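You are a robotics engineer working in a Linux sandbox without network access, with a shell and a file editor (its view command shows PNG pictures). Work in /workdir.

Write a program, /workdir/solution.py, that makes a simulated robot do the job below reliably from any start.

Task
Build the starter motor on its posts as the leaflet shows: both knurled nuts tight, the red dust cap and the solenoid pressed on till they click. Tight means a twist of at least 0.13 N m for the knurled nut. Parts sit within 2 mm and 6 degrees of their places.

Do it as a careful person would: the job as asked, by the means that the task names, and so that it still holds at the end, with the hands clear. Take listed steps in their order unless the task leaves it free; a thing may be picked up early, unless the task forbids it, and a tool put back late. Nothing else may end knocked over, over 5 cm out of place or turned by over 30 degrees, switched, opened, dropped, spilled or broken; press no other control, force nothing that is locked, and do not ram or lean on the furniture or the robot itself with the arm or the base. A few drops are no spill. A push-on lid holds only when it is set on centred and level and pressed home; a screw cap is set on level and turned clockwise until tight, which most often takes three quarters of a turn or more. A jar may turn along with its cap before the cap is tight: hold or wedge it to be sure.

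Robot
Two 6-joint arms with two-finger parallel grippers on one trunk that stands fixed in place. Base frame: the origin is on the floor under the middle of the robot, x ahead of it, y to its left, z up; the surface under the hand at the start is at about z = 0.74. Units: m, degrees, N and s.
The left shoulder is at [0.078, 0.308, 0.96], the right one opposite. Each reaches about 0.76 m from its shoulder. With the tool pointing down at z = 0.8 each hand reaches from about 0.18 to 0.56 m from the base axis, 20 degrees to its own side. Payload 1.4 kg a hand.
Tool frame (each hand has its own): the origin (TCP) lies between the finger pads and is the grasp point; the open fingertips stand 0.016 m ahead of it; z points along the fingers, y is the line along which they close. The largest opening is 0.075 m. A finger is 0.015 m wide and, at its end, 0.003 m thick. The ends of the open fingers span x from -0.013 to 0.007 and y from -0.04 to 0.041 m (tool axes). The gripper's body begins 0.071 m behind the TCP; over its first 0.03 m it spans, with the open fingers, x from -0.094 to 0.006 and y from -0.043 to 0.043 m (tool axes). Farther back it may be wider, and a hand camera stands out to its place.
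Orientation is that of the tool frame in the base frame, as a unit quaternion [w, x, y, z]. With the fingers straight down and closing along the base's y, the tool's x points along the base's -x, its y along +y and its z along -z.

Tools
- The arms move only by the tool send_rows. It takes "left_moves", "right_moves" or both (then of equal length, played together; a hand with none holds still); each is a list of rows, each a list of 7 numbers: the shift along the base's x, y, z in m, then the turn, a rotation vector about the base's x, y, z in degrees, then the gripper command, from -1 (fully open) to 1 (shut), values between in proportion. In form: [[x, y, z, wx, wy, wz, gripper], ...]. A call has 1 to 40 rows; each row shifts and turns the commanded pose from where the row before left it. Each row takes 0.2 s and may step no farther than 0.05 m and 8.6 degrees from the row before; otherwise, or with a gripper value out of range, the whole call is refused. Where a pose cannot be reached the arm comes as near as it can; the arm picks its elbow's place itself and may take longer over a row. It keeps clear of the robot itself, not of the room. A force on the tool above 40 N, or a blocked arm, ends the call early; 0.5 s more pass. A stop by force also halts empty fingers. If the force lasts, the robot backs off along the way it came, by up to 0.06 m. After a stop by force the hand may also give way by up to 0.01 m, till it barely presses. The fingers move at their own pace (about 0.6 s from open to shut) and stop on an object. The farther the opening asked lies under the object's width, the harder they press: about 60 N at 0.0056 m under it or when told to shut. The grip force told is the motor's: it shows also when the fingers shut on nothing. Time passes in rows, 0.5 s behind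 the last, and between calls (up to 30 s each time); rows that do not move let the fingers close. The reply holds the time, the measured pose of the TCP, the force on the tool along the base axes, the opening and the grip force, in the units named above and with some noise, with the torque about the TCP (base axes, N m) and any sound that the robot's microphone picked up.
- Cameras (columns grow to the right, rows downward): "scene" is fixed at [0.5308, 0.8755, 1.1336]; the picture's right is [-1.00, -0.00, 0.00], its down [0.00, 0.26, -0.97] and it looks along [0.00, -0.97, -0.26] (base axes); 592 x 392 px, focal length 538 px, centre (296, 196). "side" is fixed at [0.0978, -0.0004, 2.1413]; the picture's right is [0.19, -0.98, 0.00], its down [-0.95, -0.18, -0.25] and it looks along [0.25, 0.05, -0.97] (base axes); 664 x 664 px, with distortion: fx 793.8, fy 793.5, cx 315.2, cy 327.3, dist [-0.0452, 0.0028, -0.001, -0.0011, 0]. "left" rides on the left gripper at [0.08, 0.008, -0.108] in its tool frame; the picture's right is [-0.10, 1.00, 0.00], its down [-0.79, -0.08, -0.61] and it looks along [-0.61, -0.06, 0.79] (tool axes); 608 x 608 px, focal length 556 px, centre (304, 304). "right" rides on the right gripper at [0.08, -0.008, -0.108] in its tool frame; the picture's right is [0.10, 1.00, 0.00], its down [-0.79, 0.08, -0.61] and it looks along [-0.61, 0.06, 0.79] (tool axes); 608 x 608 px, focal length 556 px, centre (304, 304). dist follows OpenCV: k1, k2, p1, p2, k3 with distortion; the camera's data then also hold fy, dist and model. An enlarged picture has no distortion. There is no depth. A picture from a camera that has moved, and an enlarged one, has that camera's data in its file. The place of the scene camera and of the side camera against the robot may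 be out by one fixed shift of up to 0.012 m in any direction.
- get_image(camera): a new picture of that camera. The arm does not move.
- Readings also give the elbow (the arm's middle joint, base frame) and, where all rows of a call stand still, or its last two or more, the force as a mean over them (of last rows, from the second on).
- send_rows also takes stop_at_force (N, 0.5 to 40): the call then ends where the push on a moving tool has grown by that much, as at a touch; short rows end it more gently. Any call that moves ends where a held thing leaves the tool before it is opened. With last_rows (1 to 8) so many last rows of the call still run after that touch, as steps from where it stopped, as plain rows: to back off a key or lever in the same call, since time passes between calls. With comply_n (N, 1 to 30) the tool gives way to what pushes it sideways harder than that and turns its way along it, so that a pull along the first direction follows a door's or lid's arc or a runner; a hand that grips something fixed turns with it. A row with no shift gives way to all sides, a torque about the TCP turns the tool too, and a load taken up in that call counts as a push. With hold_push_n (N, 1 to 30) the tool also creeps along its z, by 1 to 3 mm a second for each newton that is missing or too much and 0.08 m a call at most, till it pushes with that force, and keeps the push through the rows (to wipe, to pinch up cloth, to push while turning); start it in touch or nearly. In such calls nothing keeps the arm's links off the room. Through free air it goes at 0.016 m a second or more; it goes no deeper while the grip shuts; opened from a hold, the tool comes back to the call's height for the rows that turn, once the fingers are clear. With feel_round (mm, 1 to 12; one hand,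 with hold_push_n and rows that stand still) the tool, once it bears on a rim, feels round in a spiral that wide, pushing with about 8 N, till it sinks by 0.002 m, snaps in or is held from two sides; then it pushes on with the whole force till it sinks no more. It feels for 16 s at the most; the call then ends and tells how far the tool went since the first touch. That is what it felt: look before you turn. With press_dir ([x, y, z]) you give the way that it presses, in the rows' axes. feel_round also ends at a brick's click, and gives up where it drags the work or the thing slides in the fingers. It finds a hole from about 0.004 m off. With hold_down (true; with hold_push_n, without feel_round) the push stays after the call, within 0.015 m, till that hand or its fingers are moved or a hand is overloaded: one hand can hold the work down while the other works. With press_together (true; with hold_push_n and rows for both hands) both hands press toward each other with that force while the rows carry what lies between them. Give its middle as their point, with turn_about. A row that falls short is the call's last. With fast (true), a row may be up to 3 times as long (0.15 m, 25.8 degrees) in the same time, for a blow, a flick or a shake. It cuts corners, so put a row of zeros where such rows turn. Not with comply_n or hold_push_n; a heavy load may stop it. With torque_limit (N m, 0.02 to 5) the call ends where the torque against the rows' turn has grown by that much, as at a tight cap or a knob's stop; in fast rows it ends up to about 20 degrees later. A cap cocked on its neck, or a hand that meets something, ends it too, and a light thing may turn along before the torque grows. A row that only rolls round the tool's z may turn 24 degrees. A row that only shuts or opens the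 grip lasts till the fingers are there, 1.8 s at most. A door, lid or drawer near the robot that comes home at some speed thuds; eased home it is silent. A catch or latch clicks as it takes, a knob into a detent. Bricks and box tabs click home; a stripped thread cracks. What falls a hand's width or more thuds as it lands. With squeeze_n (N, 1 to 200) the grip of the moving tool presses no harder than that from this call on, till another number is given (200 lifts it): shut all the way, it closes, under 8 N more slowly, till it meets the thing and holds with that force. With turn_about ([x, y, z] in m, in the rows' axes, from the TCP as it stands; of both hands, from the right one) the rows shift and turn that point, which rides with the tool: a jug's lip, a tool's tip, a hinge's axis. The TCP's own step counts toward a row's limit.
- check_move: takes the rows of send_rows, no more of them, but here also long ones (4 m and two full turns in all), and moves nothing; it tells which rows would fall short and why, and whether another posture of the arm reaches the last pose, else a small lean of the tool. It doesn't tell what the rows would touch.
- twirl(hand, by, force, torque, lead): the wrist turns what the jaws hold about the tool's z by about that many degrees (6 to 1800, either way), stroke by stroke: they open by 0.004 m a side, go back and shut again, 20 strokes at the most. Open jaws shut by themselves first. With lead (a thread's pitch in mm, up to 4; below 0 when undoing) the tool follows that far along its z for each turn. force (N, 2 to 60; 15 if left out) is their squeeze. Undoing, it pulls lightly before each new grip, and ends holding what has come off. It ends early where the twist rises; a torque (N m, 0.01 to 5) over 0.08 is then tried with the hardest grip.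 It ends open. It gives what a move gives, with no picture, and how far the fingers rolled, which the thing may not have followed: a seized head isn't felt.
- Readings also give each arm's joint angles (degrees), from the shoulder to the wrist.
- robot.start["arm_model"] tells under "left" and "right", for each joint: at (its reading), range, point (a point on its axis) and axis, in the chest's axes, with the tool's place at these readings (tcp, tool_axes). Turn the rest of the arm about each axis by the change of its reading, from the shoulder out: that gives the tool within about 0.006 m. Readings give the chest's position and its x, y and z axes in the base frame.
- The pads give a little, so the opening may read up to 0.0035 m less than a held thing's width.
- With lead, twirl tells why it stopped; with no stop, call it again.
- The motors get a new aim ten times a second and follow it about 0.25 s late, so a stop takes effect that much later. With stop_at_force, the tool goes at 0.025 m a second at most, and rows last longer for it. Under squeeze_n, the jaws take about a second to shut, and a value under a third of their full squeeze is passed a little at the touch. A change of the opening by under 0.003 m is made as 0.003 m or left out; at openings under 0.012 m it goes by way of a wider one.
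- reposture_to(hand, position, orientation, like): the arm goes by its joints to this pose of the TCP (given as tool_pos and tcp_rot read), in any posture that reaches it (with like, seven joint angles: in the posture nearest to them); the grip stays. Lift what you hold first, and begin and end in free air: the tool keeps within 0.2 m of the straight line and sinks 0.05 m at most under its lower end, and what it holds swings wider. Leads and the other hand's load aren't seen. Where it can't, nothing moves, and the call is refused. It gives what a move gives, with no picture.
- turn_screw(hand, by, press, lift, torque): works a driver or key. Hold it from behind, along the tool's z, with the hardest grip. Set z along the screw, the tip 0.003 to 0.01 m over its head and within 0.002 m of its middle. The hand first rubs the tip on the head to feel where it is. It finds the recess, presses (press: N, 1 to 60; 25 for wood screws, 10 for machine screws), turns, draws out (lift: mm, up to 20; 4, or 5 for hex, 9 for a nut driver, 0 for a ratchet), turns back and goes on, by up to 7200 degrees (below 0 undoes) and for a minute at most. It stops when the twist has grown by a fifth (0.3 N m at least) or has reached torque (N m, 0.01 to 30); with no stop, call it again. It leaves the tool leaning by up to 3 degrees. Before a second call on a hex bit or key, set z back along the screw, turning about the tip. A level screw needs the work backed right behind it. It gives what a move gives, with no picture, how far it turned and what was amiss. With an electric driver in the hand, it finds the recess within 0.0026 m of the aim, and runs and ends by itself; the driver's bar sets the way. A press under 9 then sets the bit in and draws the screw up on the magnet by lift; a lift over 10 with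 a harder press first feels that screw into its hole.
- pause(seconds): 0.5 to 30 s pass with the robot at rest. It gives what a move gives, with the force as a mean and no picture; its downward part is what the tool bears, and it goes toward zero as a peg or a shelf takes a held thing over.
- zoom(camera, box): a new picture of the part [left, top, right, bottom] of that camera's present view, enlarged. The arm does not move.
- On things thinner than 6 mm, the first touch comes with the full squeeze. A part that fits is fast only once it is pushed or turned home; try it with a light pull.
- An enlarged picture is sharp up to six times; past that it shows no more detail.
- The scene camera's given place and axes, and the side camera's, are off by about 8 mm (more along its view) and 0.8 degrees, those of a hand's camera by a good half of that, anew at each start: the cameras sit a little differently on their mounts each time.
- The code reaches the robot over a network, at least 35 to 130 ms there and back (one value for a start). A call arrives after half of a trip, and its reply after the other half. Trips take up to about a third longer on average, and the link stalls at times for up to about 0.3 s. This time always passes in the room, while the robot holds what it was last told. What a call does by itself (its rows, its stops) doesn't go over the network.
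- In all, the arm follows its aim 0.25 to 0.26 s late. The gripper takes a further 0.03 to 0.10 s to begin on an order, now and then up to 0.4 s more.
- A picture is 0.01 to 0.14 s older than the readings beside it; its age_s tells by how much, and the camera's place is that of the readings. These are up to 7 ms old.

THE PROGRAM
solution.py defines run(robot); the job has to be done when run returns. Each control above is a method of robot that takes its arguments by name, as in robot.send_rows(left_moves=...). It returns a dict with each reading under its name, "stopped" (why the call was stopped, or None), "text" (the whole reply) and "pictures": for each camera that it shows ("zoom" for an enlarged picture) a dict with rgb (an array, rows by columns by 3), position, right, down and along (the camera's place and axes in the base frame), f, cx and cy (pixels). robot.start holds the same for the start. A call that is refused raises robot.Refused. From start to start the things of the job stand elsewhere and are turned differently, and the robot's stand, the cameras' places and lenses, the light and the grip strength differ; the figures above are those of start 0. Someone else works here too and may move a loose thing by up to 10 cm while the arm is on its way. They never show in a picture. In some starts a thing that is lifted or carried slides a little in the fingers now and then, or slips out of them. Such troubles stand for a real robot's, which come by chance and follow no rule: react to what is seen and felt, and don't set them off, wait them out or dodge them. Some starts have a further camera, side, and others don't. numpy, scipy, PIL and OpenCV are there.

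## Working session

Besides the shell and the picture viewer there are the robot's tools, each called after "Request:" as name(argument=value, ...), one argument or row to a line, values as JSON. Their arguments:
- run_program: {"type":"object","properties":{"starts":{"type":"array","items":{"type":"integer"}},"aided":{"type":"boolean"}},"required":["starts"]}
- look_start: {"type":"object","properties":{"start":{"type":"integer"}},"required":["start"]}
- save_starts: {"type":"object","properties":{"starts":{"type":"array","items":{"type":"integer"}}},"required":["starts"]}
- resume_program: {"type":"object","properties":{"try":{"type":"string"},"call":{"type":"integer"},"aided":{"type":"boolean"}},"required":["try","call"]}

Start 0 reads:
t: 0.0
left_tool_pos: [0.2866, 0.428, 1.0093]
left_tcp_rot: [-0.001, -0.002, 1.0, 0.007]
left_wrist_force: [0.2, 0.0, -0.3]
left_torque: [0.02, 0.02, -0.01]
left_width: 0.0749
left_grasp_force: 0.1
left_joint angles: [-24.9, 6.1, 0.0, 91.6, 82.2, 90.7, -24.8]
left_elbow: [0.1031, 0.3199, 1.223]
right_tool_pos: [0.2892, -0.1637, 1.0122]
right_tcp_rot: [-0.002, -0.002, 1.0, 0.003]
right_wrist_force: [0.0, 0.5, -0.4]
right_torque: [0.06, 0.04, 0.01]
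right_width: 0.0749
right_grasp_force: 0.1
right_joint angles: [26.3, 7.7, 0.0, 89.1, 83.3, 89.6, 26.1]
right_elbow: [0.1099, -0.275, 1.2222]
chest position: [0.0001, -0.0001, 0.9601]
chest axes: [[1.0, 0.0004, 0.0], [-0.0004, 1.0, 0.0], [0.0, 0.0, 1.0]]
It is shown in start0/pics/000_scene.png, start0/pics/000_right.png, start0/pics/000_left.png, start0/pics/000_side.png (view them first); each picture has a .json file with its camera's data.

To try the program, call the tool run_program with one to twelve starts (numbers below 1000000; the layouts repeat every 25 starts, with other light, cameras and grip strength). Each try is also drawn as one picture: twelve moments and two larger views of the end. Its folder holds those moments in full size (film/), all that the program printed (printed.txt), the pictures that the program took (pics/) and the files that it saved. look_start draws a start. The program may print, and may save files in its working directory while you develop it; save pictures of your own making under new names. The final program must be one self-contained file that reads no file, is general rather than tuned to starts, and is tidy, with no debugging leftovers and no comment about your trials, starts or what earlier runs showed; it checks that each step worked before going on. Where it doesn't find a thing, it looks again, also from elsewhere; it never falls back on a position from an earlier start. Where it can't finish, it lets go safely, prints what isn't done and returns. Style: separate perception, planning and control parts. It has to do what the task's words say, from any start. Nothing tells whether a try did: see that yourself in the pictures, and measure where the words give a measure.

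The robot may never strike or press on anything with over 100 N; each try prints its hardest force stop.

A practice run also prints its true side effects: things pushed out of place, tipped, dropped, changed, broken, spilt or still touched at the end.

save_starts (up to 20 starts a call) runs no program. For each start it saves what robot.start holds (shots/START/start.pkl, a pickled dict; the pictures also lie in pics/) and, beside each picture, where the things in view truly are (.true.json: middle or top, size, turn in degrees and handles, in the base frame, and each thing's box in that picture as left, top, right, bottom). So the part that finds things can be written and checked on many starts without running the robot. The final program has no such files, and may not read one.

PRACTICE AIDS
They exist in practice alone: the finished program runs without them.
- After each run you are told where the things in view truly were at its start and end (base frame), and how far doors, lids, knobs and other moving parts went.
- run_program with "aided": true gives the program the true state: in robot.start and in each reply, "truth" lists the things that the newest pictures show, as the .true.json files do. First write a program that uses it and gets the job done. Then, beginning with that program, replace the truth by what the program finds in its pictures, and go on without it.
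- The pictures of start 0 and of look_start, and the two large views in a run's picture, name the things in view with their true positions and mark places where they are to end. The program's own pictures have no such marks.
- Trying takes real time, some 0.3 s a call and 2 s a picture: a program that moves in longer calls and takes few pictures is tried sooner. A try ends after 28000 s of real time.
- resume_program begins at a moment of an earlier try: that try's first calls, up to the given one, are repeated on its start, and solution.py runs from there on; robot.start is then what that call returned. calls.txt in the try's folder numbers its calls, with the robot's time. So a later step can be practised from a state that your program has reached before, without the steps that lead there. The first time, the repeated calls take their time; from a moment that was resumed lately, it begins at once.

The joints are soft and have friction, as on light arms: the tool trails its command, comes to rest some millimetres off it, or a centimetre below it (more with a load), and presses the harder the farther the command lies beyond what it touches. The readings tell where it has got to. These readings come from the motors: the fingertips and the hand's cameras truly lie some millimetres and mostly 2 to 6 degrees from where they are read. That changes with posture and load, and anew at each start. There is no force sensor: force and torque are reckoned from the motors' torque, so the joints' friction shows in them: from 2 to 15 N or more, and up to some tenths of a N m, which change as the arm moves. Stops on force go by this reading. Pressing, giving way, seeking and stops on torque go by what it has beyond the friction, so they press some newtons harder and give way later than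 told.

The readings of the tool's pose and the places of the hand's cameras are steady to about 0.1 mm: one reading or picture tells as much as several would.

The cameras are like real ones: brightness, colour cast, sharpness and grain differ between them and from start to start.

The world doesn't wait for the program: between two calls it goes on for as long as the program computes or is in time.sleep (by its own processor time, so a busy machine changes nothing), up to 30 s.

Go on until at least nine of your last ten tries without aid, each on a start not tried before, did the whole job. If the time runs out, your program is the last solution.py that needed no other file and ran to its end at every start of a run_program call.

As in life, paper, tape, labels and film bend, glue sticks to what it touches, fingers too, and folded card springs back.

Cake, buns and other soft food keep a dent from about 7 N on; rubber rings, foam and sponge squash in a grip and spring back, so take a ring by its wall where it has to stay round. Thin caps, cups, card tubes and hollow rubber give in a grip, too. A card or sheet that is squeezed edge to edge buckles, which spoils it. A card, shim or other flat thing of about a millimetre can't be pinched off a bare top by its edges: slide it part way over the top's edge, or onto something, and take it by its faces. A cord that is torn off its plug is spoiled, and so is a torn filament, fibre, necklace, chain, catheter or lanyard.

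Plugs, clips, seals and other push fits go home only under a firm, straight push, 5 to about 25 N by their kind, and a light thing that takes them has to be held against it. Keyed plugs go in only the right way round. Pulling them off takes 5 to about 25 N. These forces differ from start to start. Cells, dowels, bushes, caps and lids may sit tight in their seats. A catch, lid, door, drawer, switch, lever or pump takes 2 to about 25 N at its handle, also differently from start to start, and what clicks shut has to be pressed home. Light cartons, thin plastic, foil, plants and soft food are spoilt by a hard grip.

```bash
cd /workdir; ls -laR . | head -50; cat start0/pics/*.json; nproc; free -g; python3 -V; python3 -c "import cv2, scipy, numpy; print(cv2.__version__, scipy.__version__, numpy.__version__)"; pip list 2>/dev/null
```

```text
.:
total 16
drwxr-xr-x  4 agent agent 4096 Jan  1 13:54 .
drwxr-xr-x 22 root  root  4096 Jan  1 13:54 ..
drwxr-xr-x  2 agent agent 4096 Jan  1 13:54 pics
drwxr-xr-x  3 agent agent 4096 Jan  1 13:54 start0

./pics:
total 8
drwxr-xr-x 2 agent agent 4096 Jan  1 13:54 .
drwxr-xr-x 4 agent agent 4096 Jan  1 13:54 ..

./start0:
total 12
drwxr-xr-x 3 agent agent 4096 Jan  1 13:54 .
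drwxr-xr-x 4 agent agent 4096 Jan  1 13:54 ..
drwxr-xr-x 2 agent agent 4096 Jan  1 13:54 pics

./start0/pics:
total 1796
drwxr-xr-x 2 agent agent   4096 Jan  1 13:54 .
drwxr-xr-x 3 agent agent   4096 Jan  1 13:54 ..
-rw-r--r-- 1 agent agent    197 Jan  1  1970 000_left.json
-rw-r--r-- 1 agent agent 399306 Jan  1  1970 000_left.png
-rw-r--r-- 1 agent agent    199 Jan  1  1970 000_right.json
-rw-r--r-- 1 agent agent 532574 Jan  1  1970 000_right.png
-rw-r--r-- 1 agent agent    192 Jan  1  1970 000_scene.json
-rw-r--r-- 1 agent agent 343957 Jan  1  1970 000_scene.png
-rw-r--r-- 1 agent agent    278 Jan  1  1970 000_side.json
-rw-r--r-- 1 agent agent 530413 Jan  1  1970 000_side.png
{"position": [0.2072, 0.4338, 1.1171], "right": [0.0938, 0.9955, 0.0124], "down": [0.7888, -0.082, 0.6092], "along": [0.6074, -0.0473, -0.793], "f": 556.3, "cx": 304.0, "cy": 304.0, "age_s": 0.046}{"position": [0.2118, -0.1725, 1.1199], "right": [-0.1018, 0.9948, 0.0054], "down": [0.7897, 0.0774, 0.6085], "along": [0.6049, 0.0662, -0.7935], "f": 556.3, "cx": 304.0, "cy": 304.0, "age_s": 0.033}{"position": [0.5308, 0.8755, 1.1336], "right": [-1.0, -0.0001, 0.0], "down": [0.0, 0.2608, -0.9654], "along": [0.0001, -0.9654, -0.2608], "f": 538.5, "cx": 296.0, "cy": 196.0, "age_s": 0.033}{"position": [0.0978, -0.0004, 2.1413], "right": [0.1907, -0.9817, 0.0], "down": [-0.9493, -0.1844, -0.2545], "along": [0.2498, 0.0485, -0.9671], "f": 793.8, "cx": 315.2, "cy": 327.3, "fy": 793.5, "dist": [-0.0452, 0.0028, -0.001, -0.0011, 0], "model": "radial", "age_s": 0.027}2
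               total        used        free      shared  buff/cache   available
Mem:               3           0           3           0           0           3
Swap:              0           0           0
Python 3.13.15
4.12.0 1.16.1 2.3.5
```

View /workdir/start0/pics/000_scene.png

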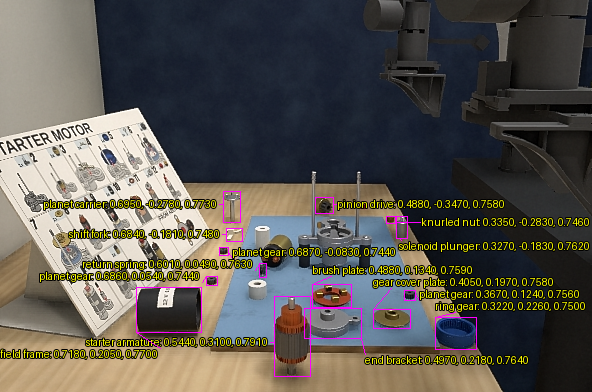

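View /workdir/start0/pics/000_right.png

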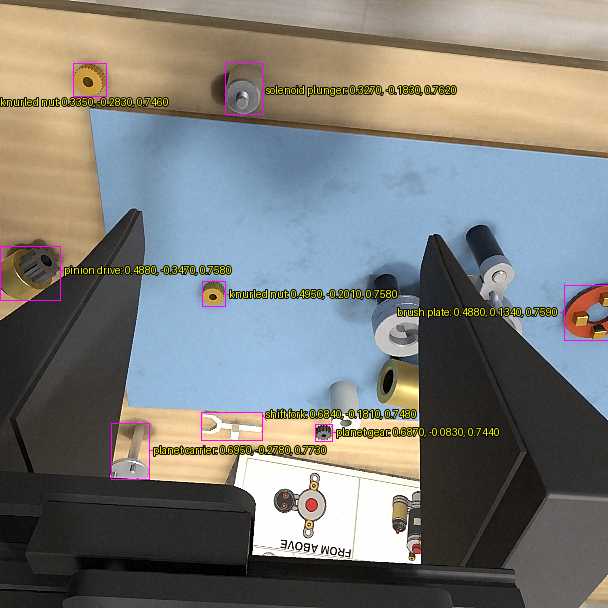

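View /workdir/start0/pics/000_left.png

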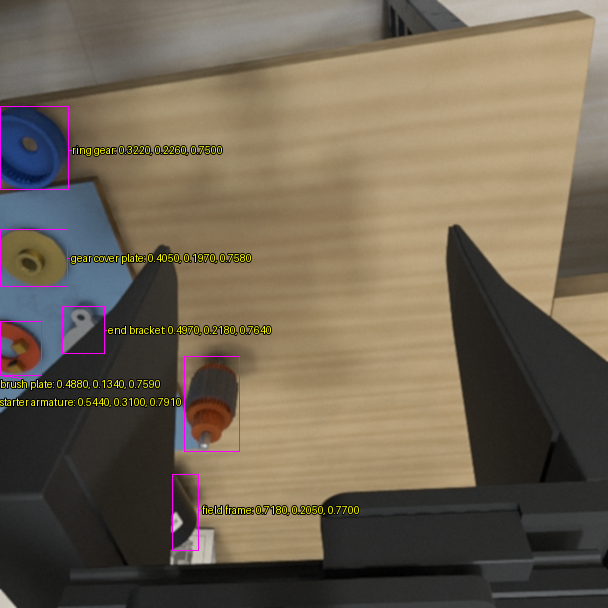

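View /workdir/start0/pics/000_side.png

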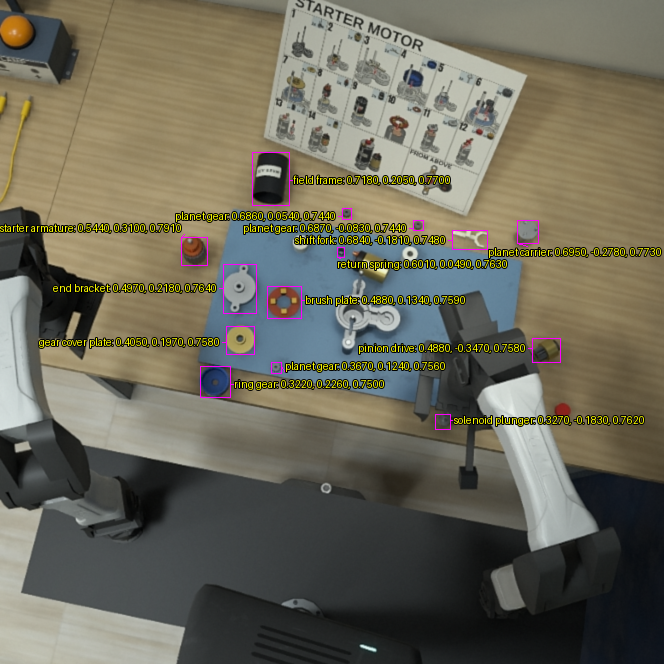

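Request:
save_starts(
  starts=[0,1,2,3,4,5,6,7,8,9,10,11,12,13,14,15,16,17,18,19],
)

```text
shots/0: start.pkl, pics/000_scene.true.json, pics/000_right.true.json, pics/000_left.true.json, pics/000_side.true.json
shots/1: start.pkl, pics/000_scene.true.json, pics/000_right.true.json, pics/000_left.true.json, pics/000_side.true.json
shots/2: start.pkl, pics/000_scene.true.json, pics/000_right.true.json, pics/000_left.true.json, pics/000_side.true.json
shots/3: start.pkl, pics/000_scene.true.json, pics/000_right.true.json, pics/000_left.true.json, pics/000_side.true.json
shots/4: start.pkl, pics/000_scene.true.json, pics/000_right.true.json, pics/000_left.true.json, pics/000_side.true.json
shots/5: start.pkl, pics/000_scene.true.json, pics/000_right.true.json, pics/000_left.true.json, pics/000_side.true.json
shots/6: start.pkl, pics/000_scene.true.json, pics/000_right.true.json, pics/000_left.true.json, pics/000_side.true.json
shots/7: start.pkl, pics/000_scene.true.json, pics/000_right.true.json, pics/000_left.true.json, pics/000_side.true.json
shots/8: start.pkl, pics/000_scene.true.json, pics/000_right.true.json, pics/000_left.true.json, pics/000_side.true.json
shots/9: start.pkl, pics/000_scene.true.json, pics/000_right.true.json, pics/000_left.true.json, pics/000_side.true.json
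shots/10: start.pkl, pics/000_scene.true.json, pics/000_right.true.json, pics/000_left.true.json, pics/000_side.true.json
shots/11: start.pkl, pics/000_scene.true.json, pics/000_right.true.json, pics/000_left.true.json, pics/000_side.true.json
shots/12: start.pkl, pics/000_scene.true.json, pics/000_right.true.json, pics/000_left.true.json, pics/000_side.true.json
shots/13: start.pkl, pics/000_scene.true.json, pics/000_right.true.json, pics/000_left.true.json, pics/000_side.true.json
shots/14: start.pkl, pics/000_scene.true.json, pics/000_right.true.json, pics/000_left.true.json, pics/000_side.true.json
shots/15: start.pkl, pics/000_scene.true.json, pics/000_right.true.json, pics/000_left.true.json, pics/000_side.true.json
shots/16: start.pkl, pics/000_scene.true.json, pics/000_right.true.json, pics/000_left.true.json, pics/000_side.true.json
shots/17: start.pkl, pics/000_scene.true.json, pics/000_right.true.json, pics/000_left.true.json, pics/000_side.true.json
shots/18: start.pkl, pics/000_scene.true.json, pics/000_right.true.json, pics/000_left.true.json, pics/000_side.true.json
shots/19: start.pkl, pics/000_scene.true.json, pics/000_right.true.json, pics/000_left.true.json, pics/000_side.true.json
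```

```bash
cd /workdir; ls -R shots | head -40; cat shots/0/pics/*side.true.json
```

```text
shots:
0
1
10
11
12
13
14
15
16
17
18
19
2
3
4
5
6
7
8
9

shots/0:
pics
start.pkl

shots/0/pics:
000_left.json
000_left.png
000_left.true.json
000_right.json
000_right.png
000_right.true.json
000_scene.json
000_scene.png
000_scene.true.json
000_side.json
000_side.png
000_side.true.json

{"time_s": 0.0, "things": [{"name": "pinion drive", "centre": [0.488, -0.347, 0.758], "size": [0.036, 0.036, 0.042], "yaw": 39.0, "tilt": 90, "foot_top_z": [0.737, 0.779], "box": [532, 338, 560, 362]}, {"name": "shift fork", "centre": [0.684, -0.181, 0.748], "size": [0.063, 0.03, 0.016], "yaw": 85.0, "tilt": 0, "foot_top_z": [0.74, 0.756], "box": [452, 230, 487, 249]}, {"name": "ring gear", "centre": [0.322, 0.226, 0.75], "size": [0.052, 0.052, 0.02], "yaw": -139.0, "tilt": 0, "foot_top_z": [0.74, 0.76], "box": [200, 366, 230, 397]}, {"name": "planet carrier", "centre": [0.695, -0.278, 0.773], "size": [0.037, 0.037, 0.067], "yaw": -55.0, "tilt": 0, "foot_top_z": [0.74, 0.807], "box": [517, 220, 538, 243]}, {"name": "planet gear", "centre": [0.367, 0.124, 0.756], "size": [0.016, 0.016, 0.008], "yaw": -55.0, "tilt": 0, "foot_top_z": [0.752, 0.76], "box": [271, 362, 281, 373]}, {"name": "planet gear", "centre": [0.687, -0.083, 0.744], "size": [0.016, 0.016, 0.008], "yaw": 174.0, "tilt": 0, "foot_top_z": [0.74, 0.748], "box": [413, 220, 423, 230]}, {"name": "planet gear", "centre": [0.686, 0.054, 0.744], "size": [0.016, 0.016, 0.008], "yaw": -174.0, "tilt": 0, "foot_top_z": [0.74, 0.748], "box": [342, 208, 351, 219]}, {"name": "gear cover plate", "centre": [0.405, 0.197, 0.758], "size": [0.052, 0.052, 0.013], "yaw": 88.0, "tilt": 0, "foot_top_z": [0.752, 0.765], "box": [226, 326, 254, 354]}, {"name":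 "starter armature", "centre": [0.544, 0.31, 0.791], "size": [0.042, 0.042, 0.102], "yaw": -53.0, "tilt": 0, "foot_top_z": [0.74, 0.842], "box": [181, 237, 207, 265]}, {"name": "field frame", "centre": [0.718, 0.205, 0.77], "size": [0.06, 0.06, 0.08], "yaw": -86.0, "tilt": 90, "foot_top_z": [0.735, 0.804], "box": [252, 152, 289, 205]}, {"name": "brush plate", "centre": [0.488, 0.134, 0.759], "size": [0.06, 0.06, 0.014], "yaw": -32.0, "tilt": 0, "foot_top_z": [0.752, 0.766], "box": [267, 286, 301, 318]}, {"name": "end bracket", "centre": [0.497, 0.218, 0.764], "size": [0.06, 0.092, 0.024], "yaw": -90.0, "tilt": 0, "foot_top_z": [0.752, 0.776], "box": [223, 264, 256, 313]}, {"name": "solenoid plunger", "centre": [0.327, -0.183, 0.762], "size": [0.022, 0.022, 0.045], "yaw": 39.0, "tilt": 0, "foot_top_z": [0.74, 0.785], "box": [435, 414, 450, 429]}, {"name": "return spring", "centre": [0.601, 0.049, 0.763], "size": [0.013, 0.013, 0.022], "yaw": -164.0, "tilt": 0, "foot_top_z": [0.752, 0.774], "box": [337, 247, 344, 257]}, {"name": "knurled nut", "centre": [0.335, -0.283, 0.746], "size": [0.018, 0.018, 0.012], "yaw": 30.0, "tilt": 0, "foot_top_z": [0.74, 0.752]}, {"name": "knurled nut", "centre": [0.495, -0.201, 0.758], "size": [0.018, 0.018, 0.012], "yaw": -52.0, "tilt": 0, "foot_top_z": [0.752, 0.764]}]}
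```

```bash
cd /workdir; python3 -c "
import pickle, json, glob
s=pickle.load(open('shots/0/start.pkl','rb'))
for k,v in s.items():
    if k=='pictures':
        print(k,{c:{a:(b if a!='rgb' else b.shape) for a,b in p.items()} for c,p in v.items()})
    else: print(k,repr(v))
for i in range(20):
    print('---',i)
    seen=set()
    for f in glob.glob(f'shots/{i}/pics/*.true.json'):
        d=json.load(open(f))
        for t in d['things']:
            key=(t['name'],tuple(t['centre']))
            if key in seen: continue
            seen.add(key)
            if i<3: print({k:v for k,v in t.items() if k!='box'})
        if set(d)-{'things','time_s'}: print(d.keys())
"
```

```text
stopped None
text 't: 0.0\nleft_tool_pos: [0.2866, 0.428, 1.0093]\nleft_tcp_rot: [-0.001, -0.002, 1.0, 0.007]\nleft_wrist_force: [0.2, 0.0, -0.3]\nleft_torque: [0.02, 0.02, -0.01]\nleft_width: 0.0749\nleft_grasp_force: 0.1\nleft_joint angles: [-24.9, 6.1, 0.0, 91.6, 82.2, 90.7, -24.8]\nleft_elbow: [0.1031, 0.3199, 1.223]\nright_tool_pos: [0.2892, -0.1637, 1.0122]\nright_tcp_rot: [-0.002, -0.002, 1.0, 0.003]\nright_wrist_force: [0.0, 0.5, -0.4]\nright_torque: [0.06, 0.04, 0.01]\nright_width: 0.0749\nright_grasp_force: 0.1\nright_joint angles: [26.3, 7.7, 0.0, 89.1, 83.3, 89.6, 26.1]\nright_elbow: [0.1099, -0.275, 1.2222]\nchest position: [0.0001, -0.0001, 0.9601]\nchest axes: [[1.0, 0.0004, 0.0], [-0.0004, 1.0, 0.0], [0.0, 0.0, 1.0]]'
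t 0.0
left_tool_pos [0.2866, 0.428, 1.0093]
left_tcp_rot [-0.001, -0.002, 1.0, 0.007]
left_wrist_force [0.2, 0.0, -0.3]
left_torque [0.02, 0.02, -0.01]
left_width 0.0749
left_grasp_force 0.1
left_joint angles [-24.9, 6.1, 0.0, 91.6, 82.2, 90.7, -24.8]
left_elbow [0.1031, 0.3199, 1.223]
right_tool_pos [0.2892, -0.1637, 1.0122]
right_tcp_rot [-0.002, -0.002, 1.0, 0.003]
right_wrist_force [0.0, 0.5, -0.4]
right_torque [0.06, 0.04, 0.01]
right_width 0.0749
right_grasp_force 0.1
right_joint angles [26.3, 7.7, 0.0, 89.1, 83.3, 89.6, 26.1]
right_elbow [0.1099, -0.275, 1.2222]
chest position [0.0001, -0.0001, 0.9601]
chest axes [[1.0, 0.0004, 0.0], [-0.0004, 1.0, 0.0], [0.0, 0.0, 1.0]]
pictures {'scene': {'position': array([0.5308, 0.8755, 1.1336]), 'right': array([-1.e+00, -1.e-04,  0.e+00]), 'down': array([ 0.    ,  0.2608, -0.9654]), 'along': array([ 1.000e-04, -9.654e-01, -2.608e-01]), 'f': 538.5, 'cx': 296.0, 'cy': 196.0, 'age_s': 0.033, 'rgb': (392, 592, 3)}, 'right': {'position': array([ 0.2118, -0.1725,  1.1199]), 'right': array([-0.1018,  0.9948,  0.0054]), 'down': array([0.7897, 0.0774, 0.6085]), 'along': array([ 0.6049,  0.0662, -0.7935]), 'f': 556.3, 'cx': 304.0, 'cy': 304.0, 'age_s': 0.033, 'rgb': (608, 608, 3)}, 'left': {'position': array([0.2072, 0.4338, 1.1171]), 'right': array([0.0938, 0.9955, 0.0124]), 'down': array([ 0.7888, -0.082 ,  0.6092]), 'along': array([ 0.6074, -0.0473, -0.793 ]), 'f': 556.3, 'cx': 304.0, 'cy': 304.0, 'age_s': 0.046, 'rgb': (608, 608, 3)}, 'side': {'position': array([ 9.7800e-02, -4.0000e-04,  2.1413e+00]), 'right': array([ 0.1907, -0.9817,  0.    ]), 'down': array([-0.9493, -0.1844, -0.2545]), 'along': array([ 0.2498,  0.0485, -0.9671]), 'f': 793.8, 'cx': 315.2, 'cy': 327.3, 'fy': 793.5, 'dist': array([-0.0452,  0.0028, -0.001 , -0.0011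,  0.    ]), 'model': 'radial', 'age_s': 0.027, 'rgb': (664, 664, 3)}}
arm_model {'left': {'at': [-24.9, 6.06, 0.0, 91.57, 82.18, 90.74, -24.75], 'range': [[-148.0, 173.0], [-88.0, 118.0], [0.0, 0.0], [2.0, 175.0], [-88.0, 88.0], [2.0, 178.0], [-118.0, 118.0]], 'point': [[0.06, 0.3, -0.0409], [0.0782, 0.3084, 0.0], [0.0782, 0.3084, 0.0], [0.1034, 0.3201, 0.2625], [0.3309, 0.4257, 0.2895], [0.3669, 0.4425, 0.2156], [0.331, 0.4263, 0.1802]], 'axis': [[0.0, 0.0, -1.0], [-0.421, 0.9071, 0.0], [0.0, 0.0, 0.0], [-0.421, 0.9071, 0.0], [-0.421, 0.9071, 0.0], [0.9071, 0.421, 0.0035], [0.0023, -0.0132, 0.9999]], 'slides': [False, False, False, False, False, False, False], 'tcp': [0.2867, 0.4279, 0.0493], 'tool_axes': [[-1.0, -0.0026, 0.0023], [-0.0026, 0.9999, 0.0132], [-0.0023, 0.0132, -0.9999]]}, 'right': {'at': [26.29, 7.74, 0.0, 89.08, 83.29, 89.61, 26.11], 'range': [[-148.0, 173.0], [-88.0, 118.0], [0.0, 0.0], [2.0, 175.0], [-88.0, 88.0], [2.0, 178.0], [-118.0, 118.0]], 'point': [[0.06, -0.3, -0.0409], [0.0779, -0.2911, 0.0], [0.0779, -0.2911, 0.0], [0.1098, -0.2754, 0.2616], [0.3343, -0.1645, 0.2921], [0.3696, -0.1471, 0.218], [0.334, -0.1644, 0.1828]], 'axis': [[0.0, 0.0, 1.0], [-0.4429, 0.8966, 0.0], [0.0, 0.0, 0.0], [-0.4429, 0.8966, 0.0], [-0.4429, 0.8966, 0.0], [-0.8966, -0.4429, 0.0019], [-0.0047, 0.0053, -1.0]], 'slides': [False, False, False, False, False, False, False], 'tcp': [0.2894, -0.1638, 0.052], 'tool_axes': [[-1.0, -0.0032, 0.0047], [-0.0031, 1.0, 0.0053], [-0.0047, 0.0053, -1.0]]}}
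--- 0
{'name': 'pinion drive', 'centre': [0.488, -0.347, 0.758], 'size': [0.036, 0.036, 0.042], 'yaw': 39.0, 'tilt': 90, 'foot_top_z': [0.737, 0.779]}
{'name': 'shift fork', 'centre': [0.684, -0.181, 0.748], 'size': [0.063, 0.03, 0.016], 'yaw': 85.0, 'tilt': 0, 'foot_top_z': [0.74, 0.756]}
{'name': 'ring gear', 'centre': [0.322, 0.226, 0.75], 'size': [0.052, 0.052, 0.02], 'yaw': -139.0, 'tilt': 0, 'foot_top_z': [0.74, 0.76]}
{'name': 'planet carrier', 'centre': [0.695, -0.278, 0.773], 'size': [0.037, 0.037, 0.067], 'yaw': -55.0, 'tilt': 0, 'foot_top_z': [0.74, 0.807]}
{'name': 'planet gear', 'centre': [0.367, 0.124, 0.756], 'size': [0.016, 0.016, 0.008], 'yaw': -55.0, 'tilt': 0, 'foot_top_z': [0.752, 0.76]}
{'name': 'planet gear', 'centre': [0.687, -0.083, 0.744], 'size': [0.016, 0.016, 0.008], 'yaw': 174.0, 'tilt': 0, 'foot_top_z': [0.74, 0.748]}
{'name': 'planet gear', 'centre': [0.686, 0.054, 0.744], 'size': [0.016, 0.016, 0.008], 'yaw': -174.0, 'tilt': 0, 'foot_top_z': [0.74, 0.748]}
{'name': 'gear cover plate', 'centre': [0.405, 0.197, 0.758], 'size': [0.052, 0.052, 0.013], 'yaw': 88.0, 'tilt': 0, 'foot_top_z': [0.752, 0.765]}
{'name': 'starter armature', 'centre': [0.544, 0.31, 0.791], 'size': [0.042, 0.042, 0.102], 'yaw': -53.0, 'tilt': 0, 'foot_top_z': [0.74, 0.842]}
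{'name': 'field frame', 'centre': [0.718, 0.205, 0.77], 'size': [0.06, 0.06, 0.08], 'yaw': -86.0, 'tilt': 90, 'foot_top_z': [0.735, 0.804]}
{'name': 'brush plate', 'centre': [0.488, 0.134, 0.759], 'size': [0.06, 0.06, 0.014], 'yaw': -32.0, 'tilt': 0, 'foot_top_z': [0.752, 0.766]}
{'name': 'end bracket', 'centre': [0.497, 0.218, 0.764], 'size': [0.06, 0.092, 0.024], 'yaw': -90.0, 'tilt': 0, 'foot_top_z': [0.752, 0.776]}
{'name': 'solenoid plunger', 'centre': [0.327, -0.183, 0.762], 'size': [0.022, 0.022, 0.045], 'yaw': 39.0, 'tilt': 0, 'foot_top_z': [0.74, 0.785]}
{'name': 'return spring', 'centre': [0.601, 0.049, 0.763], 'size': [0.013, 0.013, 0.022], 'yaw': -164.0, 'tilt': 0, 'foot_top_z': [0.752, 0.774]}
{'name': 'knurled nut', 'centre': [0.335, -0.283, 0.746], 'size': [0.018, 0.018, 0.012], 'yaw': 30.0, 'tilt': 0, 'foot_top_z': [0.74, 0.752]}
{'name': 'knurled nut', 'centre': [0.495, -0.201, 0.758], 'size': [0.018, 0.018, 0.012], 'yaw': -52.0, 'tilt': 0, 'foot_top_z': [0.752, 0.764]}
--- 1
{'name': 'pinion drive', 'centre': [0.481, -0.22, 0.773], 'size': [0.036, 0.036, 0.042], 'yaw': 127.0, 'tilt': 0, 'foot_top_z': [0.752, 0.794]}
{'name': 'shift fork', 'centre': [0.557, 0.219, 0.76], 'size': [0.063, 0.03, 0.016], 'yaw': 133.0, 'tilt': 0, 'foot_top_z': [0.752, 0.768]}
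{'name': 'ring gear', 'centre': [0.329, 0.314, 0.75], 'size': [0.052, 0.052, 0.02], 'yaw': -25.0, 'tilt': 0, 'foot_top_z': [0.74, 0.76]}
{'name': 'planet carrier', 'centre': [0.453, -0.318, 0.753], 'size': [0.037, 0.037, 0.067], 'yaw': -165.0, 'tilt': 76, 'foot_top_z': [0.719, 0.787]}
{'name': 'planet gear', 'centre': [0.558, -0.277, 0.756], 'size': [0.016, 0.016, 0.008], 'yaw': -31.0, 'tilt': 0, 'foot_top_z': [0.752, 0.76]}
{'name': 'planet gear', 'centre': [0.614, -0.178, 0.747], 'size': [0.016, 0.016, 0.008], 'yaw': -90.0, 'tilt': 90, 'foot_top_z': [0.737, 0.758]}
{'name': 'planet gear', 'centre': [0.544, -0.238, 0.756], 'size': [0.016, 0.016, 0.008], 'yaw': 28.0, 'tilt': 0, 'foot_top_z': [0.752, 0.76]}
{'name': 'gear cover plate', 'centre': [0.511, 0.336, 0.746], 'size': [0.052, 0.052, 0.013], 'yaw': -177.0, 'tilt': 0, 'foot_top_z': [0.74, 0.753]}
{'name': 'starter armature', 'centre': [0.626, -0.011, 0.791], 'size': [0.042, 0.042, 0.102], 'yaw': -21.0, 'tilt': 0, 'foot_top_z': [0.74, 0.842]}
{'name': 'field frame', 'centre': [0.631, 0.083, 0.786], 'size': [0.06, 0.06, 0.08], 'yaw': 178.0, 'tilt': 14, 'foot_top_z': [0.74, 0.832]}
{'name': 'brush plate', 'centre': [0.415, 0.101, 0.759], 'size': [0.06, 0.06, 0.014], 'yaw': -88.0, 'tilt': 0, 'foot_top_z': [0.752, 0.766]}
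{'name': 'end bracket', 'centre': [0.389, 0.22, 0.764], 'size': [0.06, 0.092, 0.024], 'yaw': 89.0, 'tilt': 0, 'foot_top_z': [0.752, 0.776]}
{'name': 'solenoid plunger', 'centre': [0.274, -0.272, 0.762], 'size': [0.022, 0.022, 0.045], 'yaw': 109.0, 'tilt': 0, 'foot_top_z': [0.74, 0.785]}
{'name': 'return spring', 'centre': [0.517, -0.174, 0.763], 'size': [0.013, 0.013, 0.022], 'yaw': 177.0, 'tilt': 0, 'foot_top_z': [0.752, 0.774]}
{'name': 'knurled nut', 'centre': [0.638, -0.268, 0.746], 'size': [0.018, 0.018, 0.012], 'yaw': 7.0, 'tilt': 0, 'foot_top_z': [0.74, 0.752]}
{'name': 'knurled nut', 'centre': [0.309, 0.032, 0.758], 'size': [0.018, 0.018, 0.012], 'yaw': 48.0, 'tilt': 0, 'foot_top_z': [0.752, 0.764]}
--- 2
{'name': 'pinion drive', 'centre': [0.481, -0.278, 0.758], 'size': [0.036, 0.036, 0.042], 'yaw': -30.0, 'tilt': 90, 'foot_top_z': [0.74, 0.777]}
{'name': 'shift fork', 'centre': [0.348, 0.314, 0.76], 'size': [0.063, 0.03, 0.016], 'yaw': -129.0, 'tilt': 0, 'foot_top_z': [0.752, 0.768]}
{'name': 'ring gear', 'centre': [0.278, 0.207, 0.756], 'size': [0.052, 0.052, 0.02], 'yaw': -160.0, 'tilt': 15, 'foot_top_z': [0.738, 0.774]}
{'name': 'planet carrier', 'centre': [0.613, -0.156, 0.773], 'size': [0.037, 0.037, 0.067], 'yaw': 174.0, 'tilt': 0, 'foot_top_z': [0.74, 0.807]}
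{'name': 'planet gear', 'centre': [0.282, 0.13, 0.744], 'size': [0.016, 0.016, 0.008], 'yaw': -53.0, 'tilt': 0, 'foot_top_z': [0.74, 0.748]}
{'name': 'planet gear', 'centre': [0.628, -0.076, 0.744], 'size': [0.016, 0.016, 0.008], 'yaw': -176.0, 'tilt': 0, 'foot_top_z': [0.74, 0.748]}
{'name': 'planet gear', 'centre': [0.569, -0.09, 0.756], 'size': [0.016, 0.016, 0.008], 'yaw': -19.0, 'tilt': 0, 'foot_top_z': [0.752, 0.76]}
{'name': 'gear cover plate', 'centre': [0.313, -0.003, 0.758], 'size': [0.052, 0.052, 0.013], 'yaw': -150.0, 'tilt': 0, 'foot_top_z': [0.752, 0.765]}
{'name': 'starter armature', 'centre': [0.592, 0.188, 0.803], 'size': [0.042, 0.042, 0.102], 'yaw': 51.0, 'tilt': 0, 'foot_top_z': [0.752, 0.854]}
{'name': 'field frame', 'centre': [0.623, 0.299, 0.786], 'size': [0.06, 0.06, 0.08], 'yaw': 43.0, 'tilt': 15, 'foot_top_z': [0.737, 0.835]}
{'name': 'brush plate', 'centre': [0.454, 0.175, 0.759], 'size': [0.06, 0.06, 0.014], 'yaw': -90.0, 'tilt': 0, 'foot_top_z': [0.752, 0.766]}
{'name': 'end bracket', 'centre': [0.46, 0.295, 0.764], 'size': [0.06, 0.092, 0.024], 'yaw': -23.0, 'tilt': 0, 'foot_top_z': [0.752, 0.776]}
{'name': 'solenoid plunger', 'centre': [0.641, 0.103, 0.762], 'size': [0.022, 0.022, 0.045], 'yaw': -21.0, 'tilt': 0, 'foot_top_z': [0.74, 0.785]}
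{'name': 'return spring', 'centre': [0.342, 0.06, 0.763], 'size': [0.013, 0.013, 0.022], 'yaw': -156.0, 'tilt': 0, 'foot_top_z': [0.752, 0.774]}
{'name': 'knurled nut', 'centre': [0.52, 0.209, 0.758], 'size': [0.018, 0.018, 0.012], 'yaw': 137.0, 'tilt': 0, 'foot_top_z': [0.752, 0.764]}
{'name': 'knurled nut', 'centre': [0.33, -0.203, 0.758], 'size': [0.018, 0.018, 0.012], 'yaw': -75.0, 'tilt': 0, 'foot_top_z': [0.752, 0.764]}
--- 3
--- 4
--- 5
--- 6
--- 7
--- 8
--- 9
--- 10
--- 11
--- 12
--- 13
--- 14
--- 15
--- 16
--- 17
--- 18
--- 19
```

Request:
save_starts(
  starts=[20,21,22,23,24],
)

```text
shots/20: start.pkl, pics/000_scene.true.json, pics/000_right.true.json, pics/000_left.true.json, pics/000_side.true.json
shots/21: start.pkl, pics/000_scene.true.json, pics/000_right.true.json, pics/000_left.true.json, pics/000_side.true.json
shots/22: start.pkl, pics/000_scene.true.json, pics/000_right.true.json, pics/000_left.true.json, pics/000_side.true.json
shots/23: start.pkl, pics/000_scene.true.json, pics/000_right.true.json, pics/000_left.true.json, pics/000_side.true.json
shots/24: start.pkl, pics/000_scene.true.json, pics/000_right.true.json, pics/000_left.true.json, pics/000_side.true.json
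```

```bash
cd /workdir; mkdir -p tools scratch; cat > tools/montage.py <<'E'
import sys, cv2, numpy as np
def montage(files, cols, out, scale=1.0, labels=None):
    ims=[cv2.imread(f) if isinstance(f,str) else f for f in files]
    ims=[(i if i is not None else np.zeros((10,10,3),np.uint8)) for i in ims]
    ims=[cv2.resize(i,None,fx=scale,fy=scale,interpolation=cv2.INTER_AREA if scale<1 else cv2.INTER_CUBIC) for i in ims]
    h=max(i.shape[0] for i in ims); w=max(i.shape[1] for i in ims)
    rows=(len(ims)+cols-1)//cols
    M=np.zeros((rows*h,cols*w,3),np.uint8)
    for k,i in enumerate(ims):
        r,c=divmod(k,cols); M[r*h:r*h+i.shape[0],c*w:c*w+i.shape[1]]=i
        lab=labels[k] if labels else (files[k][-28:] if isinstance(files[k],str) else '')
        cv2.putText(M,lab,(c*w+3,r*h+13),0,0.45,(0,255,255),1)
    cv2.imwrite(out,M)
if __name__=='__main__':
    montage(sys.argv[4:],int(sys.argv[2]),sys.argv[1],float(sys.argv[3]))
E
python3 tools/montage.py scratch/m1.png 3 1.0 $(for i in 0 1 2 3 4 5 6 7 8 9 10 11; do echo shots/$i/pics/000_scene.png; done)
python3 tools/montage.py scratch/m2.png 3 1.0 $(for i in 12 13 14 15 16 17 18 19 20 21 22 23; do echo shots/$i/pics/000_scene.png; done)
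python3 tools/montage.py scratch/m3.png 3 1.0 $(for i in 1 2 3 4 5 6; do echo shots/$i/pics/000_side.png; done)
python3 -c "
import pickle, json, glob, collections
T=collections.defaultdict(list)
for i in range(25):
    seen=set()
    for f in glob.glob(f'shots/{i}/pics/*.true.json'):
        d=json.load(open(f))
        for t in d['things']:
            key=(t['name'],tuple(t['centre']))
            if key in seen: continue
            seen.add(key)
            T[t['name']].append((i,t))
    s=pickle.load(open(f'shots/{i}/start.pkl','rb'))
    print(i,len(seen),list(s['pictures']),s['left_tool_pos'],s['right_tool_pos'],s['chest position'],s['left_elbow'], {c:(p['rgb'].shape,p['f']) for c,p in s['pictures'].items() if c in ('left','right')})
for n,l in T.items():
    print(n,len(l),set(tuple(t['size']) for i,t in l))
    print('   tilts',[(i,t['tilt']) for i,t in l if t['tilt']])
    import numpy as np
    c=np.array([t['centre'] for i,t in l]); print('   range',c.min(0),c.max(0))
"
```

```text
0 16 ['scene', 'right', 'left', 'side'] [0.2866, 0.428, 1.0093] [0.2892, -0.1637, 1.0122] [0.0001, -0.0001, 0.9601] [0.1031, 0.3199, 1.223] {'right': ((608, 608, 3), 556.3), 'left': ((608, 608, 3), 556.3)}
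1 16 ['scene', 'right', 'left', 'side'] [0.3057, 0.3005, 1.0128] [0.2767, -0.281, 1.012] [-0.0, -0.0, 0.9599] [0.0989, 0.2999, 1.2231] {'right': ((608, 608, 3), 556.3), 'left': ((608, 608, 3), 556.3)}
2 16 ['scene', 'right', 'left', 'side'] [0.2661, 0.4554, 1.0104] [0.2554, -0.0949, 1.0122] [-0.0001, 0.0001, 0.96] [0.0961, 0.3221, 1.2229] {'right': ((608, 608, 3), 556.3), 'left': ((608, 608, 3), 556.3)}
3 16 ['scene', 'right', 'left', 'side'] [0.2916, 0.1595, 1.0123] [0.2595, -0.0869, 1.0127] [0.0, -0.0, 0.9602] [0.113, 0.2731, 1.2209] {'right': ((608, 608, 3), 556.3), 'left': ((608, 608, 3), 556.3)}
4 16 ['scene', 'right', 'left', 'side'] [0.263, 0.4591, 1.008] [0.3011, -0.1422, 1.0126] [-0.0001, -0.0, 0.9601] [0.095, 0.322, 1.223] {'right': ((608, 608, 3), 556.3), 'left': ((608, 608, 3), 556.3)}
5 16 ['scene', 'right', 'left', 'side'] [0.2917, 0.4202, 1.01] [0.3043, -0.2506, 1.012] [-0.0, -0.0001, 0.9599] [0.1051, 0.3191, 1.2219] {'right': ((608, 608, 3), 556.3), 'left': ((608, 608, 3), 556.3)}
6 16 ['scene', 'right', 'left', 'side'] [0.3053, 0.1352, 1.0129] [0.268, -0.4541, 1.0104] [-0.0, -0.0001, 0.9602] [0.131, 0.26, 1.217] {'right': ((608, 608, 3), 556.3), 'left': ((608, 608, 3), 556.3)}
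7 16 ['scene', 'right', 'left', 'side'] [0.2953, 0.4146, 1.0098] [0.3007, -0.2533, 1.0119] [0.0001, -0.0, 0.96] [0.1059, 0.3189, 1.2219] {'right': ((608, 608, 3), 556.3), 'left': ((608, 608, 3), 556.3)}
8 16 ['scene', 'right', 'left', 'side'] [0.259, 0.463, 1.0096] [0.2987, -0.1475, 1.0122] [0.0, 0.0002, 0.96] [0.0941, 0.3219, 1.223] {'right': ((608, 608, 3), 556.3), 'left': ((608, 608, 3), 556.3)}
9 16 ['scene', 'right', 'left', 'side'] [0.2699, 0.0469, 1.0133] [0.3093, -0.2438, 1.0125] [0.0002, 0.0, 0.9599] [0.1369, 0.223, 1.2092] {'right': ((608, 608, 3), 556.3), 'left': ((608, 608, 3), 556.3)}
10 16 ['scene', 'right', 'left', 'side'] [0.2757, 0.4434, 1.0098] [0.289, -0.1652, 1.0126] [-0.0001, 0.0, 0.9601] [0.0988, 0.3211, 1.2231] {'right': ((608, 608, 3), 556.3), 'left': ((608, 608, 3), 556.3)}
11 16 ['scene', 'right', 'left', 'side'] [0.3057, 0.1329, 1.0132] [0.2585, -0.0894, 1.0124] [-0.0001, 0.0, 0.9599] [0.1331, 0.258, 1.2161] {'right': ((608, 608, 3), 556.3), 'left': ((608, 608, 3), 556.3)}
12 16 ['scene', 'right', 'left', 'side'] [0.3051, 0.1324, 1.0131] [0.2969, -0.1509, 1.0124] [-0.0001, 0.0, 0.9601] [0.132, 0.2579, 1.2161] {'right': ((608, 608, 3), 556.3), 'left': ((608, 608, 3), 556.3)}
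13 16 ['scene', 'right', 'left', 'side'] [0.3034, 0.1393, 1.0131] [0.3044, -0.1385, 1.0124] [0.0001, -0.0, 0.96] [0.1282, 0.262, 1.2169] {'right': ((608, 608, 3), 556.3), 'left': ((608, 608, 3), 556.3)}
14 16 ['scene', 'right', 'left', 'side'] [0.2892, 0.1675, 1.0123] [0.2781, -0.4408, 1.0102] [-0.0, -0.0, 0.96] [0.1067, 0.2768, 1.2218] {'right': ((608, 608, 3), 556.3), 'left': ((608, 608, 3), 556.3)}
15 16 ['scene', 'right', 'left', 'side'] [0.2945, 0.16, 1.0124] [0.2764, -0.4436, 1.0104] [-0.0, -0.0001, 0.9598] [0.1139, 0.2718, 1.221] {'right': ((608, 608, 3), 556.3), 'left': ((608, 608, 3), 556.3)}
16 16 ['scene', 'right', 'left', 'side'] [0.308, 0.1319, 1.0128] [0.2998, -0.1439, 1.0116] [0.0, 0.0001, 0.9599] [0.134, 0.2572, 1.2159] {'right': ((608, 608, 3), 556.3), 'left': ((608, 608, 3), 556.3)}
17 16 ['scene', 'right', 'left', 'side'] [0.2751, 0.4418, 1.0103] [0.2767, -0.1861, 1.0121] [0.0, -0.0001, 0.9602] [0.099, 0.321, 1.2228] {'right': ((608, 608, 3), 556.3), 'left': ((608, 608, 3), 556.3)}
18 16 ['scene', 'right', 'left', 'side'] [0.3035, 0.3968, 1.0094] [0.3135, -0.239, 1.0125] [-0.0002, 0.0, 0.9599] [0.1089, 0.3161, 1.2217] {'right': ((608, 608, 3), 556.3), 'left': ((608, 608, 3), 556.3)}
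19 16 ['scene', 'right', 'left', 'side'] [0.2643, 0.0676, 1.0132] [0.2914, -0.1605, 1.0122] [0.0001, -0.0001, 0.96] [0.1239, 0.24, 1.215] {'right': ((608, 608, 3), 556.3), 'left': ((608, 608, 3), 556.3)}
20 16 ['scene', 'right', 'left', 'side'] [0.2663, 0.4559, 1.0109] [0.3076, -0.1284, 1.0127] [-0.0002, -0.0001, 0.9599] [0.0963, 0.3222, 1.2231] {'right': ((608, 608, 3), 556.3), 'left': ((608, 608, 3), 556.3)}
21 16 ['scene', 'right', 'left', 'side'] [0.2691, 0.0501, 1.013] [0.302, -0.2539, 1.0337] [0.0001, 0.0001, 0.9599] [0.1352, 0.225, 1.2101] {'right': ((608, 608, 3), 556.3), 'left': ((608, 608, 3), 556.3)}
22 16 ['scene', 'right', 'left', 'side'] [0.269, 0.0504, 1.0131] [0.3188, -0.2318, 1.0124] [-0.0001, 0.0, 0.9601] [0.1349, 0.2259, 1.2101] {'right': ((608, 608, 3), 556.3), 'left': ((608, 608, 3), 556.3)}
23 16 ['scene', 'right', 'left', 'side'] [0.3059, 0.1316, 1.013] [0.2359, -0.1357, 1.0349] [0.0001, -0.0001, 0.96] [0.133, 0.2582, 1.2159] {'right': ((608, 608, 3), 556.3), 'left': ((608, 608, 3), 556.3)}
24 16 ['scene', 'right', 'left', 'side'] [0.2852, 0.429, 1.0099] [0.2818, -0.1789, 1.0124] [-0.0001, 0.0001, 0.9601] [0.1028, 0.3199, 1.223] {'right': ((608, 608, 3), 556.3), 'left': ((608, 608, 3), 556.3)}
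pinion drive 25 {(0.036, 0.036, 0.042)}
   tilts [(0, 90), (2, 90), (9, 90)]
   range [ 0.209 -0.378  0.757] [0.642 0.121 0.773]
shift fork 25 {(0.063, 0.03, 0.016)}
   tilts [(10, 13), (13, 45), (16, 15), (18, 26), (20, 27), (21, 26), (24, 31)]
   range [ 0.262 -0.181  0.748] [0.686 0.321 0.76 ]
ring gear 25 {(0.052, 0.052, 0.02)}
   tilts [(2, 15), (4, 15), (7, 17), (9, 21), (13, 17), (17, 27), (19, 15)]
   range [ 0.205 -0.112  0.75 ] [0.631 0.412 0.762]
planet carrier 25 {(0.037, 0.037, 0.067)}
   tilts [(1, 76), (6, 76)]
   range [ 0.234 -0.333  0.753] [0.695 0.206 0.785]
planet gear 75 {(0.016, 0.016, 0.008)}
   tilts [(1, 90), (15, 90), (15, 180), (24, 90)]
   range [ 0.223 -0.32   0.744] [0.687 0.24  0.756]
gear cover plate 25 {(0.052, 0.052, 0.013)}
   tilts [(3, 18), (9, 24), (15, 11), (20, 32), (22, 31)]
   range [ 0.247 -0.208  0.746] [0.637 0.423 0.758]
starter armature 25 {(0.042, 0.042, 0.102)}
   tilts []
   range [ 0.263 -0.12   0.791] [0.632 0.412 0.803]
field frame 25 {(0.06, 0.06, 0.08)}
   tilts [(0, 90), (1, 14), (2, 15), (3, 13), (6, 13), (8, 14), (10, 90), (11, 15), (13, 15), (15, 90), (20, 14), (22, 90), (23, 90)]
   range [0.271 0.073 0.77 ] [0.718 0.364 0.792]
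brush plate 25 {(0.06, 0.06, 0.014)}
   tilts []
   range [0.346 0.043 0.759] [0.502 0.26  0.759]
end bracket 25 {(0.06, 0.092, 0.024)}
   tilts [(6, 24), (7, 20), (8, 23), (14, 23), (22, 13)]
   range [0.27  0.168 0.752] [0.607 0.402 0.764]
solenoid plunger 25 {(0.022, 0.022, 0.045)}
   tilts [(9, 90), (24, 90)]
   range [ 0.217 -0.332  0.751] [0.683 0.205 0.774]
return spring 25 {(0.013, 0.013, 0.022)}
   tilts [(3, 90), (5, 90)]
   range [ 0.181 -0.35   0.746] [0.656 0.233 0.763]
knurled nut 49 {(0.018, 0.018, 0.012)}
   tilts [(6, 90), (14, 180), (17, 180), (22, 180)]
   range [ 0.219 -0.369  0.746] [0.7   0.276 0.758]
dust cap 1 {(0.026, 0.026, 0.012)}
   tilts []
   range [ 0.338 -0.148  0.758] [ 0.338 -0.148  0.758]
```

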